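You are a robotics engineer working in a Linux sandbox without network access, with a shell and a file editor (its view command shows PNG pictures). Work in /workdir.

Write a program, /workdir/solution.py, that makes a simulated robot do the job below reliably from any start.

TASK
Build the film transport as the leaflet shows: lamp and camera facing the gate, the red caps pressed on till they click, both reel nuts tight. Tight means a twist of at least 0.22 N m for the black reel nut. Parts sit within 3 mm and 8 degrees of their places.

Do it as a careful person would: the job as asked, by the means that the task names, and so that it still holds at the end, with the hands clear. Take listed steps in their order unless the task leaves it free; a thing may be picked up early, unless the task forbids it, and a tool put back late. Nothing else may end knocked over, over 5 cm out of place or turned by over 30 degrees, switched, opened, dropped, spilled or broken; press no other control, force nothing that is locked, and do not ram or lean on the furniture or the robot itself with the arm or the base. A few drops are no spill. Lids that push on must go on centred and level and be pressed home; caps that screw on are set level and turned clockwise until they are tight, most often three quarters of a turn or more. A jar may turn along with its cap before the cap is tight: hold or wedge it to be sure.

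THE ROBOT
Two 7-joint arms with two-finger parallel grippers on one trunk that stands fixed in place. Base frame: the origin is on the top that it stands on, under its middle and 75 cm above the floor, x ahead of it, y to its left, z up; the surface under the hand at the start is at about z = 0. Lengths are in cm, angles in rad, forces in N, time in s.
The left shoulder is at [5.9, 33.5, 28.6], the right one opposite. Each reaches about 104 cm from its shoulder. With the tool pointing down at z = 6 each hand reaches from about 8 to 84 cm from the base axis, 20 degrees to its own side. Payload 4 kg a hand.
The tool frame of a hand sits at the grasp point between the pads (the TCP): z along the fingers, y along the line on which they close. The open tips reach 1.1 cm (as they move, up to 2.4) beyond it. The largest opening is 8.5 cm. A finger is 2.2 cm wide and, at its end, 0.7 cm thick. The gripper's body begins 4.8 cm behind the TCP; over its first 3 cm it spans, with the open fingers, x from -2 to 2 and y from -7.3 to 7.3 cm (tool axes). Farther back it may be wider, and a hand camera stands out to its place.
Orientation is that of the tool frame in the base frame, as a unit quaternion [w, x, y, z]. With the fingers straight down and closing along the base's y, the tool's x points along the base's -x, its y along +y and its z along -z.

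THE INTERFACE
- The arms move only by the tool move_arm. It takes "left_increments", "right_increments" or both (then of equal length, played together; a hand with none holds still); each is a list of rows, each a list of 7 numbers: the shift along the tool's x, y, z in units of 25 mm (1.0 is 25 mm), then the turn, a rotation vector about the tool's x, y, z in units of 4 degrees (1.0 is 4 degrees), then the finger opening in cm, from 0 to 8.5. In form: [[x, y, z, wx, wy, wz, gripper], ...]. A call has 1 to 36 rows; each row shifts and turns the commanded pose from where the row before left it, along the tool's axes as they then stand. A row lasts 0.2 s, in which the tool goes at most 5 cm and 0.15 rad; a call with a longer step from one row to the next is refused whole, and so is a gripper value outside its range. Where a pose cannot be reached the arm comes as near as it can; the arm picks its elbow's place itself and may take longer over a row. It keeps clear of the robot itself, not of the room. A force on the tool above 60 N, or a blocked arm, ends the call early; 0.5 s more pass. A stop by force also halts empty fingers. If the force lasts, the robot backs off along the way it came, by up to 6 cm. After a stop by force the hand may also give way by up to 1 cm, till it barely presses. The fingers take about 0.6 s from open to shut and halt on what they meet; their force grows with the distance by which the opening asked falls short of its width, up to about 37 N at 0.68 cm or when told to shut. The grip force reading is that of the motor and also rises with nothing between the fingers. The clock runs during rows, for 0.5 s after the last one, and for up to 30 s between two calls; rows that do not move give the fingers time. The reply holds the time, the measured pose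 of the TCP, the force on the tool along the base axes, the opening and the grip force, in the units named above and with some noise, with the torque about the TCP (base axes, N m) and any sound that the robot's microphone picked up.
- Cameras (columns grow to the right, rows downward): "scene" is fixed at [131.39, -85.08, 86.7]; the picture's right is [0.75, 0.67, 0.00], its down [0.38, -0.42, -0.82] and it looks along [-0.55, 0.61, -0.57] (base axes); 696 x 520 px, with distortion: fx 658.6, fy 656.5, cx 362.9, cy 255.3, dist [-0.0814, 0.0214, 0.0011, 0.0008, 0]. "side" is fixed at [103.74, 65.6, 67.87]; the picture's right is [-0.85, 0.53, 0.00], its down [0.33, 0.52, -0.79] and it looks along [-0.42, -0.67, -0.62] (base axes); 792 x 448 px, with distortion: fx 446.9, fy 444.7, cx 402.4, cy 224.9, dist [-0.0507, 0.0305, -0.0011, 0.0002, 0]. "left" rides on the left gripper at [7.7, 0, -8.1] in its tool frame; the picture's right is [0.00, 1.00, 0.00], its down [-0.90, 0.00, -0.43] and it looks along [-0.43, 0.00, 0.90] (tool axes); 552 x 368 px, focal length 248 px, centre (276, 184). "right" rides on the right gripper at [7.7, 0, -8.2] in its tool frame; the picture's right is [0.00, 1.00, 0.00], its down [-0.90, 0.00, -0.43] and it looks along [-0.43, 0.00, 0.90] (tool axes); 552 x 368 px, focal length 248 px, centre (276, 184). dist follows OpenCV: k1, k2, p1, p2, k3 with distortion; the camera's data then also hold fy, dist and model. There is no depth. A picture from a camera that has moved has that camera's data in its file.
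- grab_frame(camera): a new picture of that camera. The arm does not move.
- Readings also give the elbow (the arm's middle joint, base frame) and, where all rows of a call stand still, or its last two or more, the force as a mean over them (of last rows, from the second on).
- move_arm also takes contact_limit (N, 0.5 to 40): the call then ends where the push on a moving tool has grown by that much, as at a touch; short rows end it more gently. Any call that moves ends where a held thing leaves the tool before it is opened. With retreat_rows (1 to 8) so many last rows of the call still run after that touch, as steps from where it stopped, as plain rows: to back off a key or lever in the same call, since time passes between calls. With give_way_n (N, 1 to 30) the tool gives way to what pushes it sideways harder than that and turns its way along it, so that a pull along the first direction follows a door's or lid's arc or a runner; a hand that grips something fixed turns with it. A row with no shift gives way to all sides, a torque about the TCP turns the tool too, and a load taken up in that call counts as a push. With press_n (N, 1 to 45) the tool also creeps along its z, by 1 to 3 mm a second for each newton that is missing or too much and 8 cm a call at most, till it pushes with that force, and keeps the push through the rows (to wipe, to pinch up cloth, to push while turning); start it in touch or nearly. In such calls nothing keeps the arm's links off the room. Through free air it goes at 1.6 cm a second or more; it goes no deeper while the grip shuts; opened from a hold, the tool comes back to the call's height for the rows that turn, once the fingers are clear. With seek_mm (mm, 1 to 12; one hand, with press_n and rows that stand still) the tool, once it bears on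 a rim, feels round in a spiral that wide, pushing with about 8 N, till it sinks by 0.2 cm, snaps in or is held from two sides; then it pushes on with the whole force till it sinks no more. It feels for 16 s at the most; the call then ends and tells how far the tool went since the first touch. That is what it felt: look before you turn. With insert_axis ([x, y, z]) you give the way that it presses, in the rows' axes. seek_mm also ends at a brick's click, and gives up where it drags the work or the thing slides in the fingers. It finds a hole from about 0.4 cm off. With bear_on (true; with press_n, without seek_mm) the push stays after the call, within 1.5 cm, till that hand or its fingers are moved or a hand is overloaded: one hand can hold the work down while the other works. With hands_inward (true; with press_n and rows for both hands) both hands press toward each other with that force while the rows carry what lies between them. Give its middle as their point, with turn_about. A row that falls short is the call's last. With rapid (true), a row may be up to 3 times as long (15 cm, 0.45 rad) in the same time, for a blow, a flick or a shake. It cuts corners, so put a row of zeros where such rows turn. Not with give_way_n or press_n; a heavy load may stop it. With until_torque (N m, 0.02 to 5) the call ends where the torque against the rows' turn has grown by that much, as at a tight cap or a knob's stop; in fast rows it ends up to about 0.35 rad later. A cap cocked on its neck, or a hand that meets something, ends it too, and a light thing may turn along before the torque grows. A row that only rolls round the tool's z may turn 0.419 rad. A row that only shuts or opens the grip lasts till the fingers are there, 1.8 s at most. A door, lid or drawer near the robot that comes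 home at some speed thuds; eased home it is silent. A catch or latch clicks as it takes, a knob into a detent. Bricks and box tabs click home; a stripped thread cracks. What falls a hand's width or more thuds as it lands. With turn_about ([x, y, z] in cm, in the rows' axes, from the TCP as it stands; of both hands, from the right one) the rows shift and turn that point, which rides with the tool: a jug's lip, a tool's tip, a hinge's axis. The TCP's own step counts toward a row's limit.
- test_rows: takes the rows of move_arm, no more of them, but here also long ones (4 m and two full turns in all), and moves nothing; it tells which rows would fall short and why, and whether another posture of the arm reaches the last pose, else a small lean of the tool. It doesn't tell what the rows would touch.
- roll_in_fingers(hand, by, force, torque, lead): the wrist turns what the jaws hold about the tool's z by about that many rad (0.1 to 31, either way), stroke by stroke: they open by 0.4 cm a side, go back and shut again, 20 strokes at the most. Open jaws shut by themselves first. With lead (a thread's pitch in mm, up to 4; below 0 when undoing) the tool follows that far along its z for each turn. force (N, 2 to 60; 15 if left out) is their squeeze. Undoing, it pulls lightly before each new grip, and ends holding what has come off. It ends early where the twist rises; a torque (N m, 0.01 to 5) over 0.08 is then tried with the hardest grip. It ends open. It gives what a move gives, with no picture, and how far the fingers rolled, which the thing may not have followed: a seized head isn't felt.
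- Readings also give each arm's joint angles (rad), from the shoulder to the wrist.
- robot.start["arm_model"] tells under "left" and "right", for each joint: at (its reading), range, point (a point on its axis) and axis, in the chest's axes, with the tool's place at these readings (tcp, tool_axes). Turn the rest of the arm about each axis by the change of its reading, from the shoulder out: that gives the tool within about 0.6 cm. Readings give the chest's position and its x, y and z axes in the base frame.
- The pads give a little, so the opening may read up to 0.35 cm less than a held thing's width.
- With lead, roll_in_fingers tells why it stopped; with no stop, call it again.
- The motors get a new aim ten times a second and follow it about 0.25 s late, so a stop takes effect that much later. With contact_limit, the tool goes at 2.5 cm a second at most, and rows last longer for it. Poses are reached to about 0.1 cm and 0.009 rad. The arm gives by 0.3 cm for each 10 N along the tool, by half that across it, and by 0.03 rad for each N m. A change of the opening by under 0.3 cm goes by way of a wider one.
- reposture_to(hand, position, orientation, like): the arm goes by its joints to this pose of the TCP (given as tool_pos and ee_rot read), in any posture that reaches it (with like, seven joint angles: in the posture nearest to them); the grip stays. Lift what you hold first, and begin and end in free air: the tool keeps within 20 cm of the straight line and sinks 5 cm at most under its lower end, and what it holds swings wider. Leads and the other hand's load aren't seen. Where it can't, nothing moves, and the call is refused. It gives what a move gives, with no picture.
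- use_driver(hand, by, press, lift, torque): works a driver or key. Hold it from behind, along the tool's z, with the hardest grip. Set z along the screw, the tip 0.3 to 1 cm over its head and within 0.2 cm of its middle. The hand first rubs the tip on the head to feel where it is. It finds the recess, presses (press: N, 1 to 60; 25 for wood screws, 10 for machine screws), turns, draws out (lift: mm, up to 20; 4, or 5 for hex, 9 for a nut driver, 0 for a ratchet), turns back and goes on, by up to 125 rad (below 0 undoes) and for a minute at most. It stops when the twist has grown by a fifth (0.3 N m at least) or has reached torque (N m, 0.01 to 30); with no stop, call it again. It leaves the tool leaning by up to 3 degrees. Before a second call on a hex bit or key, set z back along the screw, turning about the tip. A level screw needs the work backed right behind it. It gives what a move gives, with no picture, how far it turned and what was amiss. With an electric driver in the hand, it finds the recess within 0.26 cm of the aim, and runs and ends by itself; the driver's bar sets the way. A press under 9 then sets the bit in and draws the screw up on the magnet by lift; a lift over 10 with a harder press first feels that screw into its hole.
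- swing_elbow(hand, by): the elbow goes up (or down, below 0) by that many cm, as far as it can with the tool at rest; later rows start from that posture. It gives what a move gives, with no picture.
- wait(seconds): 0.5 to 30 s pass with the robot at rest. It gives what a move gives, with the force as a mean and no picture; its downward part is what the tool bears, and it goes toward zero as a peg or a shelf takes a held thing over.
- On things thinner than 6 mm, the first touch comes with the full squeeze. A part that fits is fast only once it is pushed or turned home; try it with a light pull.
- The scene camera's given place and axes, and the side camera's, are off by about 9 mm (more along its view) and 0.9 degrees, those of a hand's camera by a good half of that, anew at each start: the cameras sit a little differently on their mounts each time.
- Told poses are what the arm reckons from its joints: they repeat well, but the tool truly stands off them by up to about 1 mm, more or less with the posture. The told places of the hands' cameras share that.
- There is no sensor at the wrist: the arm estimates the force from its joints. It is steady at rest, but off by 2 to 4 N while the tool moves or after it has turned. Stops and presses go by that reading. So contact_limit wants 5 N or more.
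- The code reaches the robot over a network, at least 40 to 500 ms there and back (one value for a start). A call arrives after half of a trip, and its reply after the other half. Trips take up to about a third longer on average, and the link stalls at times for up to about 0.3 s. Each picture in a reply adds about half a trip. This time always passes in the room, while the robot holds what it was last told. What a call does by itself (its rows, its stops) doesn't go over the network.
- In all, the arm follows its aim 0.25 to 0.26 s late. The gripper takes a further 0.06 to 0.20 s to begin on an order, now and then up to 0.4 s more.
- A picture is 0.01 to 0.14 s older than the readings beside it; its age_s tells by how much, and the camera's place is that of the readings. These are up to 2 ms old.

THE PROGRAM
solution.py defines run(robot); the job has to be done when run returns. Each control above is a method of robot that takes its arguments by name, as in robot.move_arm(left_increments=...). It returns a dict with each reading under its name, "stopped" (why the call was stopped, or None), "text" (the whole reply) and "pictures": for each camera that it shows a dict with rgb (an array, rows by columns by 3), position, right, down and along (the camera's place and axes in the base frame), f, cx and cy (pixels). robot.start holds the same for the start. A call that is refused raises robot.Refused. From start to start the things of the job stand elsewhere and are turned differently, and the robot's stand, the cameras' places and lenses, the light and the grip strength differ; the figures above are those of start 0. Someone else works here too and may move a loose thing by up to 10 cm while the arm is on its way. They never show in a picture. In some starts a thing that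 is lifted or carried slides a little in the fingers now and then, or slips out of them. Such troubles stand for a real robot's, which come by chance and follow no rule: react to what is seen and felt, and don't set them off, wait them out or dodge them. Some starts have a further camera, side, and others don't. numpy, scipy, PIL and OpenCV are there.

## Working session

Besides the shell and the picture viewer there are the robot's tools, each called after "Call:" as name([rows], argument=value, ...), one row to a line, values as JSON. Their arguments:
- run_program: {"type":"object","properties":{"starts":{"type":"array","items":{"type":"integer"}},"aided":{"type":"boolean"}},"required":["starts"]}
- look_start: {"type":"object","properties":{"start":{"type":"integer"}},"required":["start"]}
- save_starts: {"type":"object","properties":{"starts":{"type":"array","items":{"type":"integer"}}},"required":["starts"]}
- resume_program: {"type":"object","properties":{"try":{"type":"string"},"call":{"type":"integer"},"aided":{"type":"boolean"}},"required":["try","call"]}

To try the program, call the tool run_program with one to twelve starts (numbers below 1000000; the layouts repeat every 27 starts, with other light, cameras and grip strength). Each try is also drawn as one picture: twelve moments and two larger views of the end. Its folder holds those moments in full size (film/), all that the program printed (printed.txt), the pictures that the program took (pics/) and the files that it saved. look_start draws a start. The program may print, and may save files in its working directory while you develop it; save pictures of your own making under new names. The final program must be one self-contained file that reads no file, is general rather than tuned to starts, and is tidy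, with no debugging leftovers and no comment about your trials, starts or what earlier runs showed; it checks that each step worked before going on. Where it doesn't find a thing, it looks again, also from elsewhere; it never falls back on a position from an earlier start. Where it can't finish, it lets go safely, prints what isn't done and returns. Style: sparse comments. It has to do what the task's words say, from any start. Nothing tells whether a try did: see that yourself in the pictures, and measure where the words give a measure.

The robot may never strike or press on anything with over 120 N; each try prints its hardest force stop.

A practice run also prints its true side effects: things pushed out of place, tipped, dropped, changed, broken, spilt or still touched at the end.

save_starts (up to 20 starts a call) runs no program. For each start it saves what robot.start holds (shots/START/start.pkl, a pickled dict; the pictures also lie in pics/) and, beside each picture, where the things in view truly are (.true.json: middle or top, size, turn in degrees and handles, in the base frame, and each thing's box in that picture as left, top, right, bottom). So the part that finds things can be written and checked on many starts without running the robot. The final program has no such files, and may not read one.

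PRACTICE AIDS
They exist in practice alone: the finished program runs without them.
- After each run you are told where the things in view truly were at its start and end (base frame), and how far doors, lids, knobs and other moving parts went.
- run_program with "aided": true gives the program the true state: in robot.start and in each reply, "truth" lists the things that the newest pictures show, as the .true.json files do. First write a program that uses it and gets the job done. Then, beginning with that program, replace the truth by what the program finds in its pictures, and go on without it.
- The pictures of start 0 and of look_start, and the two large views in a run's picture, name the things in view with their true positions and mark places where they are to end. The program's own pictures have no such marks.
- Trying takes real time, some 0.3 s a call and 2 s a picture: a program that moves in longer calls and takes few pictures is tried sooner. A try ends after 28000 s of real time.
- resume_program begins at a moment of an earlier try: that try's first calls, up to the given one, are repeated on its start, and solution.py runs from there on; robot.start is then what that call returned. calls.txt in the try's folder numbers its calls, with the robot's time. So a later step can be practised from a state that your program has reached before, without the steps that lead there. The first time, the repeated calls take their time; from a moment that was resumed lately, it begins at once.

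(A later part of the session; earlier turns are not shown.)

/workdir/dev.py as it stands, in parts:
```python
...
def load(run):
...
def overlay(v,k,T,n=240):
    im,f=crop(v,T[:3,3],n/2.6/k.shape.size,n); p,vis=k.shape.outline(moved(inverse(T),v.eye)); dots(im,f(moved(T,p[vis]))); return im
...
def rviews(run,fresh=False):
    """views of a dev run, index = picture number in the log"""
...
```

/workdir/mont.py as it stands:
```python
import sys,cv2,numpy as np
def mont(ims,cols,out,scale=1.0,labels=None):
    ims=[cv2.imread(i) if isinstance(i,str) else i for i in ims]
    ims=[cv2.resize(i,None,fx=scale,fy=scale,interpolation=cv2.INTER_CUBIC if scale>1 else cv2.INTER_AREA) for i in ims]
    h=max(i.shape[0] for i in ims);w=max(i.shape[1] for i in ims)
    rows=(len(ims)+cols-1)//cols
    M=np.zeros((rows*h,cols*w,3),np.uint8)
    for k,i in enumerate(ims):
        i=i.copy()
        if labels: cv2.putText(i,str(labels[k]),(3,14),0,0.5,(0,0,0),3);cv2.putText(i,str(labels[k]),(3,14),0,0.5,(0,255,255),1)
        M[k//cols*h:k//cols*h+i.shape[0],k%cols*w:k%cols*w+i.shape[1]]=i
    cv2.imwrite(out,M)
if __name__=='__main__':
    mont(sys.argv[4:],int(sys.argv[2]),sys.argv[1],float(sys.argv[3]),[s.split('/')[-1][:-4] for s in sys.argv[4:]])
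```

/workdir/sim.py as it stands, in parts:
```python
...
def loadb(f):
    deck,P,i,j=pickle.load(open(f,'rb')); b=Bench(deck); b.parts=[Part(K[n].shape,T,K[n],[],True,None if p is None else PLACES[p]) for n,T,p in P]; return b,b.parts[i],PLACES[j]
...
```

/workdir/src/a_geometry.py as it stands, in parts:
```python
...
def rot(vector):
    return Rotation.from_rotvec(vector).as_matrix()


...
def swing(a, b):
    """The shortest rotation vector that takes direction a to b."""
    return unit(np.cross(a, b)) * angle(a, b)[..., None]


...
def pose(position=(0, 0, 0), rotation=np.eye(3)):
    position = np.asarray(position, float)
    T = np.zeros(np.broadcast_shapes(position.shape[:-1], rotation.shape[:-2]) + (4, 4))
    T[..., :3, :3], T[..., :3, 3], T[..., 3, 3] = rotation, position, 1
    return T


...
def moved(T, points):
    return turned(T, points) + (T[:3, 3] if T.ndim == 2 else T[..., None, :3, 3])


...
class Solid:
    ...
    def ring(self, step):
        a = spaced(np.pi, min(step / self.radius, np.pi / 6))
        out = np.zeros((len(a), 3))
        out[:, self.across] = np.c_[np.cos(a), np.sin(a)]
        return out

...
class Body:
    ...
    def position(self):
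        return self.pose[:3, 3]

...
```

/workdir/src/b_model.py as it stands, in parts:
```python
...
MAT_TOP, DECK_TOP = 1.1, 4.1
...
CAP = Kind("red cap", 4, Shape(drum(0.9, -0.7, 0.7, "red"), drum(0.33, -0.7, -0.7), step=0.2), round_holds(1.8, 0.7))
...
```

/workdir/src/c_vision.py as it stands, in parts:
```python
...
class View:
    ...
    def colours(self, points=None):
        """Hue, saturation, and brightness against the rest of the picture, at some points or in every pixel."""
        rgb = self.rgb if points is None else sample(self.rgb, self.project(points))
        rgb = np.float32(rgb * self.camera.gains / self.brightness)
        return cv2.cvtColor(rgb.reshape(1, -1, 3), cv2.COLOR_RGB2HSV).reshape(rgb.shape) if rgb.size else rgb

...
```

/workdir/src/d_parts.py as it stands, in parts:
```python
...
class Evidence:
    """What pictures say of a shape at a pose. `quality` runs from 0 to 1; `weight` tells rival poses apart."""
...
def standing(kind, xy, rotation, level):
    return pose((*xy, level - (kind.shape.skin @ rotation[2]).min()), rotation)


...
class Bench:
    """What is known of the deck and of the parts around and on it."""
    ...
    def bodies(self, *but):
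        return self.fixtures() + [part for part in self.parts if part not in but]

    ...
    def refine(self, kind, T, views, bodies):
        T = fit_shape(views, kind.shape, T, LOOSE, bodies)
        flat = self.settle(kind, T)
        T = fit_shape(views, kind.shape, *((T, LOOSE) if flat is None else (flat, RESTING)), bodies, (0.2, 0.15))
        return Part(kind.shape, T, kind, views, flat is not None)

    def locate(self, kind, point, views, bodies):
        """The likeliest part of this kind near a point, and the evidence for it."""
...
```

View /workdir/v/a.png

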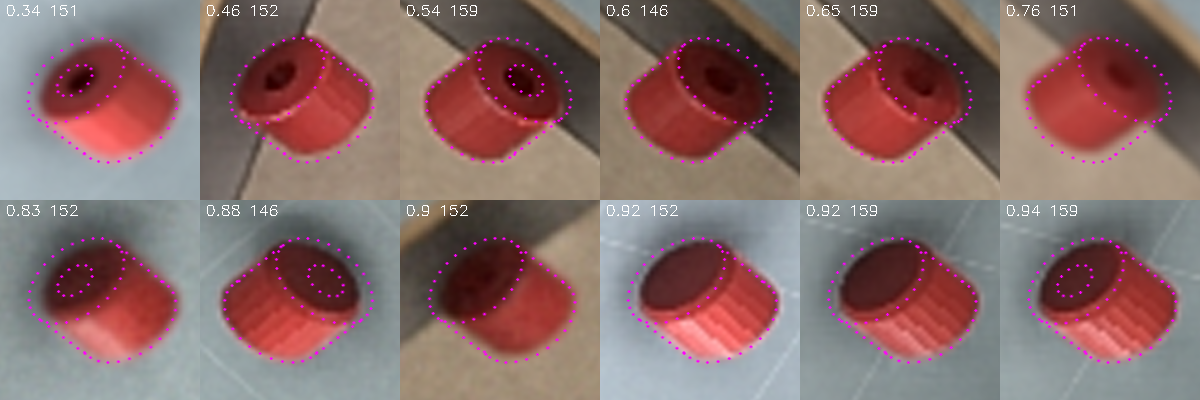

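```bash
cd /workdir && cat > t13.py <<'E'
from sim import *
import dev
V,cams,decks=rviews('014_start152')
b,p,pl=loadb('runs/014_start152/dbg/bench104.pkl'); b.parts.remove(p); vs=[V[i] for i in(102,103,104)]
old=Bench.refine; P=[]
def ref(s,k,T,views,bodies):
    q=old(s,k,T,views,bodies); e=Evidence(views,k.shape,q.pose,bodies); print(T[:3,2].round(2),q.pose[:3,2].round(2),q.position,q.resting,round(e.weight,1),round(e.quality,2)); P.append(q); return q
Bench.refine=ref
q,e=b.locate(CAP,p.position,vs,b.bodies())
print('true-ish'); t=b.refine(CAP,standing(CAP,p.position[:2],rot(swing(Z,np.array([.64,-.77,0]))),MAT_TOP),vs,b.bodies())
cv2.imwrite('v/a.png',np.hstack([overlay(v,CAP,x.pose,200) for x in(q,t) for v in vs]))
R=[]
for d in glob.glob('runs/014*'):
    V=None
    for f in glob.glob(d+'/dbg/*_en.pkl'):
        k,_,T,_=pickle.load(open(f,'rb'))
        if abs(T[2,2])>.8: continue
        V=V or rviews(d[5:])[0]; v=V[k]; ring=CAP.shape.solids[0].ring(.4); end=np.sign((v.eye-T[:3,3])@T[:3,2])*.7*Z
        val=lambda P:v.colours(moved(T,P+end))[...,2]
        R.append((val(.17*ring).min()/np.median(val(.6*ring)),np.sort(val(.17*ring))[:6].mean()/np.median(val(.6*ring)),np.sort(val(.2*ring))[:4].mean()/np.median(val(.55*ring)),min(val(.14*ring+o*.15).mean()/np.median(val(.5*ring+o*.15)) for o in ring)))
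print(np.array(sorted(R)).T.round(2))
E
python3 t13.py
```

```text
[0. 0. 1.] [ 0.34 -0.07  0.94] [ 48.012 -33.236   1.702] False 29.0 0.67
[-0.71  0.71  0.  ] [-0.62  0.78 -0.  ] [ 48.089 -33.265   2.   ] True 23.4 0.6
[ 0.71 -0.71  0.  ] [ 0.63 -0.78 -0.  ] [ 48.083 -33.252   2.   ] True 29.3 0.63
[ 0. -0. -1.] [-0.34  0.08 -0.94] [ 48.008 -33.24    1.686] False 16.2 0.58
true-ish
[ 0.64 -0.77  0.  ] [ 0.63 -0.78 -0.  ] [ 48.081 -33.253   2.   ] True 28.9 0.65
[[0.34 0.46 0.54 0.6  0.65 0.76 0.83 0.88 0.9  0.92 0.92 0.94 0.95 0.97 0.97]
 [0.41 0.53 0.55 0.66 0.71 0.77 0.87 0.9  0.91 0.94 0.94 0.96 0.97 0.99 0.99]
 [0.4  0.56 0.55 0.65 0.7  0.77 0.89 0.93 0.87 0.95 0.94 0.95 0.98 0.97 0.99]
 [0.43 0.56 0.53 0.66 0.68 0.78 0.89 0.91 0.86 0.94 0.94 0.97 0.93 1.   0.98]]
```

View /workdir/v/a.png

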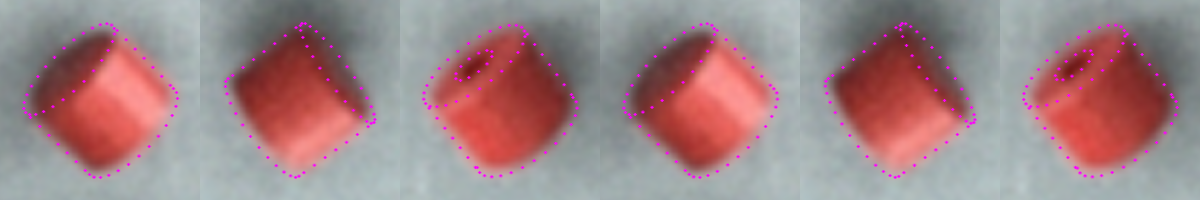

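```bash
cd /workdir && cat build.sh && wc src/*.py xtrace.py && cat ed.py
```

```text
#!/bin/bash
cd /workdir && cat src/*.py "$@" > solution.py && python3 -c "import ast;ast.parse(open('solution.py').read())"
  223  1089  8699 src/a_geometry.py
  139  1034  7627 src/b_model.py
  249  1375 11383 src/c_vision.py
  300  1969 17104 src/d_parts.py
  198  1161  9914 src/e_arm.py
  223  1504 12219 src/f_plan.py
  390  1970 18793 src/g_job.py
   49   498  4455 xtrace.py
 1771 10600 90194 total
def sub(f,old,new,n=1):
    p='/workdir/'+(f if f.endswith(('.py','.sh')) else [x for x in __import__('glob').glob('src/*.py',root_dir='/workdir') if x[4]==f][0]); s=open(p).read()
    if isinstance(old,tuple):
        a=s.index(old[0]); b=s.index(old[1],a) if old[1] else len(s); assert s.count(old[0])==1,old; s=s[:a]+new+s[b:]
    else:
        assert s.count(old)==n,(s.count(old),old); s=s.replace(old,new)
    open(p,'w').write(s)
```

```bash
cd /workdir && cat src/g_job.py
```

```text
# ---------------------------------------------------------------- the job

DECK_VIEWS = (((54, 12, 15), 10), ((56, 2, 17), 70), ((58, 2, 20), 0), ((56, 2, 17), -80))
TABLE_VIEWS = ((63, 6, 20), (61, 22, 20), (61, 38, 20), (50, 23, 20), (50, 38, 20), (37, 33, 23), (37, 41, 23))
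NUT_TORQUES = (0.34, 0.34, 0.34, 0.3, 0.26)
ATTEMPTS = 16


class Job:
    def __init__(self, robot):
        self.arms = [Arm(robot, "left", 1), Arm(robot, "right", -1)]
        self.bench = Bench(pose((57, 0, 0)))
        self.load = self.held = self.load_width = None
        self.done = []

    # ---- getting about

    def raised(self, T):
        points = [fingers(4.0).skin, HAND_BODY.skin] + ([moved(self.held, self.load.shape.skin)] if self.load else [])
        return shifted(T, max(TRAVEL_HEIGHT - moved(T, np.concatenate(points))[:, 2].min(), 0) * Z)

    def park(self):
        if np.linalg.norm(self.arm.aim - self.arm.home) > 1:
            self.travel(self.arm.home)

    def use(self, arm):
        if arm is not self.arm:
            self.park()
        self.arm = arm

    def reaches(self, arm, T):
        self.use(arm)
        return arm.reaches(T)

    def travel(self, goal):
        """Takes the working hand straight up, then over the parts and round the leaflet to above the goal."""
        arm, start, end = self.arm, self.raised(self.arm.aim), self.raised(goal)
        if start[2, 3] > arm.aim[2, 3] + 0.3 and arm.go(start, step=2):
            raise Setback(f"the {arm.name} arm stopped: {arm.stopped}")
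        if not self.load:
            arm.opening = OPEN
        ahead = [shifted(T, max(self.bench.deck[0, 3] - 1 - T[0, 3], 0) * X) for T in (start, end)]
        for corners in ([start, end], [start, *ahead, end]):
            route = [start] + [self.raised(T) for a, b in zip(corners, corners[1:]) for T in arm.line(a, b, 4, 0.12)]
            gaps = [leaflet_gap(self.bench, arm, T) for T in route]
            if min(gaps) >= min(3, gaps[0], gaps[-1]):
                break
        arm.follow(route)

    def lower(self, T, beyond=0.0, free=0.0):
        """Goes down to a pose, gently once it is lower than `free` above it. Returns how far short it ends."""
        arm = self.arm
        if free:
            arm.go(shifted(T, free * Z), step=1.5)
        elif arm.aim[2, 3] > T[2, 3] + 1:
            arm.go(shifted(T, (arm.aim[2, 3] - T[2, 3] - 0.6) * Z))
        if not arm.stopped:
            arm.go(shifted(T, -beyond * Z), step=0.3 if beyond else 0.5, contact_limit=7)
        return arm.tool[2, 3] - T[2, 3]

    # ---- looking

    def view_from(self, T):
        while leaflet_gap(self.bench, self.arm, T) < 2 and T[2, 3] < 32:
            T = shifted(T, X / 2 + Z)
        self.travel(T)
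        return self.arm.look()

    def survey_side(self, offset=(0, 0, 0)):
        return [self.view_from(hand_pose(np.add(at, offset) * (1, self.arm.side, 1), 0, -Y * rad(22))) for at in TABLE_VIEWS]

    def calibrate(self):
        arm = self.arm
        for offset in ((0, 0, 0), (-3, 0, 4), (1, -4, 2)):
            spots = [(np.add(at, offset) * (1, arm.side, 1), rad(yaw) * arm.side) for at, yaw in DECK_VIEWS]
            views = [self.view_from(arm.over(at, yaw - arm.bearing(pose(at)))) for at, yaw in spots]
            deck = arm.camera.calibrate(views)
            if deck is not None:
                trace(1, "calibrated", arm.name, deck[:2, 3], arm.camera.correction[:3, 3], camera=arm, deck=deck)
                self.bench.deck = deck
                return views
        raise Setback("the deck is not to be seen")

    def get_bearings(self):
        views = []
        for arm in self.arms:
            arm.unwind()
        for arm in self.arms:
            self.use(arm)
            views += self.calibrate() + self.survey_side()
        self.bench.search(views)

    def views_round(self, point, height):
        point = np.clip(point, (38, -50, height), (74, 46, height))
        self.use(min(self.arms, key=lambda arm: arm.strain(arm.over(point)) - 0.5 * (arm is self.arm) - arm.side * point[1] / 30))
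        bearing, rolls = self.arm.bearing(pose(point)), np.array([1.6, 0, -1.6])
        if self.arm.roll(self.arm.aim) < 0:
            rolls = -rolls
        return [self.view_from(self.arm.over(point + rot(Z * (bearing + roll)) @ X * abs(roll), roll)) for roll in rolls]

    def view_along(self, part):
        """A view of either end of a lying part."""
        poses = []
        for end, aside in itertools.product((-1, 1), rad((-55, 0, 55))):
            way = unit(end * part.pose[:3, 2] * (1, 1, 0))
            yaw = np.arctan2(way[1], way[0]) + aside
            poses.append(hand_pose(part.position * (1, 1, 0) + 16 * way - 7.7 * rot(Z * yaw) @ X + 13 * Z, yaw))
        arm, T = min(itertools.product(self.arms, poses), key=lambda option: option[0].strain(option[1])
                     + (option[0] is not self.arm) + 9 * (leaflet_gap(self.bench, *option) < 2))
        self.use(arm)
        return self.view_from(arm.over(T[:3, 3], np.clip(arm.roll(T), -2.8, 2.8)))

    def look_again(self):
        """Looks for the parts that are in doubt: close to where they were, then from higher up."""
        bench = self.bench
        while bench.gone:
            part = bench.gone.pop()
            for height in (13, 22):
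                if bench.missing(part.kind):
                    views, known = self.views_round(part.position, height), list(bench.parts)
                    bench.search(views, part, *bench.gone)
                    for found in set(bench.parts) - set(known):
                        found.studied = np.linalg.norm(found.position - part.position) < 6
                        found.confirmed = np.linalg.norm(found.position - part.position) < 0.5

    def choose(self, place):
        """A loose part for a place, seen well enough to be gripped."""
        self.look_again()
        for offset in ((-3, 5, 2), (4, -4, -3), (-2, 11, 6)):
            for arm in sorted(self.arms, key=lambda arm: arm is not self.arm):
                if not self.bench.loose(place.kind):
                    self.use(arm)
                    self.bench.search(self.survey_side(offset) + [self.view_from(arm.over(self.bench.deck[:3, 3] + 20 * Z))])
        for _ in range(4):
            parts = sorted(self.bench.loose(place.kind), key=lambda part: -part.position[1] * place.pose[1, 3])
            if not parts:
                break
            if parts[0].studied or (parts[0].resting and parts[0].tilt < 0.1 and len(parts[0].views) > 1):
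                if place.kind is CAP:
                    tell_ends(parts[0], parts[0].views if abs(parts[0].pose[2, 2]) > 0.8 else [self.view_along(parts[0])])
                return parts[0]
            self.bench.forget(parts[0])
            self.look_again()
        raise Setback(f"no {place.kind.name} is to be seen")

    def look_at_deck(self, *extra):
        view = self.arm.look()
        if self.load:
            self.follow_load(view)
            extra = [Body(self.load.shape, view.tool @ self.held)]
        self.bench.follow_deck(view, *extra)
        return view

    def follow_load(self, view):
        """Measures how the load sits in the fingers, where it may have slid and tipped."""
        shape, guess, axes = self.load.shape, view.tool @ self.held, view.tool[:3, :3]
        fits = [fit_shape([view], shape, guess, springs((0.15, 0.06, 0.04), (0.004, 0.01, 0.02), axes), (), (0.25, 0.15, 0.1))]
        pivot = view.tool @ pose(1.6 * Z)
        tipped = pivot @ pose(rotation=rot(np.outer(rad(np.arange(-30, 31, 6)), Y))) @ inverse(pivot) @ guess
        slides = np.array([axes[:, 0] * x - Z * z for x in covering(0.9, 0.15) for z in np.arange(0, 1.3, 0.2)])
        for T in best_shifts([view], shape, tipped, slides)[:3]:
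            fits.append(fit_shape([view], shape, guess, springs((0.5, 0.06, 0.4), (0.004, 0.15, 0.02), axes), (),
                                  (0.2, 0.15, 0.1), T))
        slid = [np.linalg.norm(view.project(T[:3, 3]) - view.project(fits[0][:3, 3])) > 0.15 * view.scale(T[:3, 3])
                or angle(T[:3, 2], fits[0][:3, 2]) > rad(7) for T in fits]
        qualities = [Evidence([view], shape, T).quality - (0 if T is fits[0] else 0.1 if far else 1) for T, far in zip(fits, slid)]
        trace(1, "in hand", np.round(qualities, 2), [difference(inverse(view.tool) @ T, self.held) * (1, 1, 1, 57, 57, 57) for T in (fits[0], fits[1 + np.argmax(qualities[1:])])], view=view, shape=shape, T=fits[np.argmax(qualities)], guess=guess)
        if max(qualities) > 0.2:
            seen, errors = inverse(view.tool) @ fits[np.argmax(qualities)], view.camera.close_errors
            if np.argmax(qualities) == 0:
                errors.append((seen - self.held)[:3, 3])
            self.held = shifted(seen, -np.median(errors or [0], 0))
        trace(1, "held", held=(self.load, view.tool @ self.held, view.tool))

    # ---- handling

    def pick(self, transfer):
        """Takes a part. Returns False if a last look shows that the plan no longer holds."""
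        self.use(transfer.arm)
        arm, bench, part, planned = self.arm, self.bench, transfer.part, transfer.part.position
        self.travel(part.pose @ transfer.likeness @ transfer.grasp)
        bench.follow(arm.look(), planned)
        T = part.pose @ transfer.likeness @ transfer.grasp
        trace(1, "pick", arm.name, part.kind.name, part.position, "cost", round(transfer.cost, 1), "lean", np.degrees([angle(U[:3, 2], -Z) for U in (T, transfer.goal @ transfer.grasp)]), check=part)
        if bench.gone or np.linalg.norm(part.position - planned) > 0.3:
            return False
        arm.opening = transfer.openings[0]
        if self.lower(T) > 0.3:
            bench.forget(part)
            raise Setback(f"the fingers met something over the {part.kind.name}")
        arm.grip(0)
        trace(1, "gripped", arm.width, transfer.width)
        if abs(arm.width - transfer.width) > 0.2:
            bench.forget(part)
            arm.grip(transfer.openings[0])
            raise Setback(f"the fingers did not get the {part.kind.name}")
        bench.parts.remove(part)
        self.load, self.held = part, inverse(transfer.grasp)
        self.held[[0, 2], 3] = moved(inverse(arm.tool), part.position)[[0, 2]]
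        self.load_width = arm.width
        return True

    def still_holds(self):
        return abs(self.arm.width - self.load_width) < 0.45

    def carry(self, goal):
        self.travel(goal @ inverse(self.held))
        if not self.still_holds():
            raise Setback(f"the {self.load.kind.name} slipped out")

    def release(self, opening):
        """Lets go of the load; until it is seen again, it counts as in doubt."""
        part, self.load = self.load, None
        part.pose = self.arm.tool @ self.held
        self.bench.gone.append(part)
        self.arm.grip(opening)

    def set_down(self, goal, opening):
        self.carry(goal)
        self.follow_load(self.arm.look())
        self.lower(goal @ inverse(self.held), 0.6)
        self.release(opening)

    def nudge(self, part, variety):
        """Pushes a part that cannot be gripped where it lies away from what hems it in."""
        plan = plan_nudge(self.arms, self.bench, part, variety)
        self.bench.forget(part)
        if not plan:
            raise Setback(f"the {part.kind.name} cannot be gripped where it lies")
        arm, start, shift = plan
        trace(1, "nudge", part.kind.name, start[:3, 3], shift)
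        self.use(arm)
        self.travel(start)
        arm.grip(0)
        if self.lower(start) > 0.3 or arm.go(shifted(start, shift), step=0.4, contact_limit=8):
            raise Setback(f"the fingers met something beside the {part.kind.name}")
        arm.go(shifted(arm.aim, -0.5 * unit(shift)))
        part.pose = shifted(part.pose, shift)

    def seat(self, place, T):
        """Lowers the load into its place, feeling for the opening if it snags. Tells whether it went home."""
        arm, play = self.arm, min(place.snag / 2, 0.7)
        arm.heard = ""
        short = self.lower(shifted(T, np.median(arm.misses, 0)), 0.5, place.entry + 0.9)
        trace(1, "lowered", round(short, 2), arm.tool[:2, 3] - T[:2, 3], np.median(arm.misses, 0)[:2])
        if place.kind is CAP:
            for force in (18, 28):
                if self.still_holds():
                    arm.feel_down(force)
                    trace(1, "pressed", arm.tool[:3, 3] - T[:3, 3], arm.heard)
                if "snap" in arm.heard or "click" in arm.heard:
                    return True
            return self.still_holds() and abs(arm.tool[2, 3] - T[2, 3]) < 0.2
        for _ in range(2):
            if short > play and self.still_holds():
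                arm.feel_down(10)
                short, before = arm.tool[2, 3] - T[2, 3], short
                trace(1, "felt", arm.tool[:3, 3] - T[:3, 3])
                if short > before - 0.2:
                    break
        if short <= play:
            arm.misses.append(np.clip((arm.tool - T)[:3, 3] * (1, 1, 0), -0.25, 0.25))
        return short <= play

    def insert(self, place, transfer):
        arm, bench, part = self.arm, self.bench, self.load
        goal = inverse(bench.deck) @ transfer.goal
        for _ in range(3):
            self.carry(bench.deck @ goal)
            self.look_at_deck()
            if self.seat(place, bench.deck @ goal @ inverse(self.held)) or not self.still_holds():
                break
        else:
            raise Setback(f"the {place} does not go home")
        self.release(transfer.openings[1])
        self.travel(arm.aim)
        if not self.shows_fitted(place, goal):
            raise Setback(f"the {place} is not where it belongs")
        bench.gone.remove(part)
        bench.parts.append(part)
        part.pose, part.place = bench.deck @ goal, place

    def shows_fitted(self, place, goal):
        """Whether a part is seen at its place, from here or else from around it."""
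        bench, shape = self.bench, place.kind.shape
        for roll in (None, 0.9, -0.9):
            if roll:
                self.travel(self.arm.over(np.r_[(bench.deck @ goal)[:2, 3], 15], roll))
            view = self.look_at_deck(Body(shape, bench.deck @ goal))
            bodies = [body for body in bench.bodies() if getattr(body, "place", None) is not place]
            seated, perched = (Evidence([view], shape, shifted(bench.deck @ goal, z * Z), bodies) for z in (0, place.snag))
            trace(1, "fitted?", round(seated.quality, 2), round(perched.quality, 2), round(seated.colour, 2), view=view, shape=shape, T=bench.deck @ goal)
            if seated.present and seated.quality > max(0.2, perched.quality - 0.08):
                return True
        return False

    def fit(self, place, goes, setbacks):
        """One more go at a place. It may only get the part readier for the next."""
        part, variety = self.choose(place), 0.7 * setbacks
        trace(2, "plan", bench=(self.bench, part, place))
        transfer, fits = plan_step(self.arms, self.bench, part, place, 17 + 3 * goes, reaches=self.reaches, variety=variety)
        if not transfer:
            self.nudge(part, variety)
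        elif self.pick(transfer):
            if fits:
                self.insert(place, transfer)
            else:
                trace(1, "rearrange", transfer.part.kind.name, transfer.goal[:3, 3], transfer.goal[:3, 2], round(transfer.cost))
                self.set_down(transfer.goal, transfer.openings[1])

    def tighten(self, nut):
        """Runs a nut down its thread and turns it till the twist tells that it is tight."""
        self.use(self.arms[int(nut.place.pose[1, 3] < 0)])
        arm, place = self.arm, nut.place
        width = 2 * NUT.holds[0][0].half[1]

        def gripping(roll):
            return hand_pose(nut.position + (tip_reach(width) - 0.35) * Z, arm.bearing(nut.pose) + roll)

        self.travel(gripping(0))
        self.look_at_deck()
        arm.opening = width + 1.6
        if self.lower(gripping(0)) > 0.3:
            raise Setback(f"the fingers met something over the {place}")
        trace(1, "fast", fast=(self, nut, gripping))
        for torque in NUT_TORQUES:
            arm.call("roll_in_fingers", hand=arm.name, by=15, force=30, torque=torque, lead=10 * THREAD_PITCH)
            trace(1, "rolled", arm.reply["text"][arm.reply["text"].find("fingers rolled"):].replace("\n", "; "), round(arm.tool[2, 3] - gripping(0)[2, 3], 2), arm.read("joint angles").round(1))
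            tight = "rose to the torque" in arm.reply["text"]
            arm.lift_elbow()
            if tight:
                break
        arm.aim = arm.tool
        self.travel(gripping(0))
        nut.pose = self.bench.deck @ shifted(place.pose, -THREAD_LENGTH * Z)
        if not (self.shows_fitted(place, inverse(self.bench.deck) @ nut.pose) and tight):
            raise Setback(f"the {place} is not tight")

    # ---- the whole

    def recover(self):
        """Leaves the working hand empty and clear after a setback."""
        arm = self.arm
        for attempt in range(4):
            try:
                if self.load and self.still_holds() and attempt < 2:
                    spot, _ = free_spots(self.bench, self.load, self.bench.deck[:3, 3] + 24 * arm.side * Y)[attempt]
                    self.set_down(standing(self.load.kind, spot[:2], (arm.aim @ self.held)[:3, :3], MAT_TOP), arm.width + 2)
                elif self.load:
                    self.release(self.load_width + 1)
                elif attempt:
                    arm.unwind()
                return self.travel(arm.aim)
            except Setback:
                arm.aim = arm.tool

    def complete(self, place):
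        setbacks = 0
        for goes in range(ATTEMPTS):
            trace(1, "=====", str(place))
            try:
                if not any(part.place is place for part in self.bench.parts):
                    self.fit(place, goes, setbacks)
                for part in self.bench.parts:
                    if part.place is place:
                        if part.kind is NUT:
                            self.tighten(part)
                        return self.done.append(place)
            except Setback as setback:
                trace(0, "SETBACK", setback)
                setbacks += 1
                self.recover()
        raise Setback(f"the {place} could not be fitted")

    def run(self):
        self.get_bearings()
        try:
            for place in PLACES:
                self.complete(place)
        finally:
            self.park()


def run(robot):
    job = Job(robot)
    try:
        job.run()
    except Setback as setback:
        print(f"Stopped, as {setback}. Not done:", ", ".join(str(place) for place in PLACES if place not in job.done))
```

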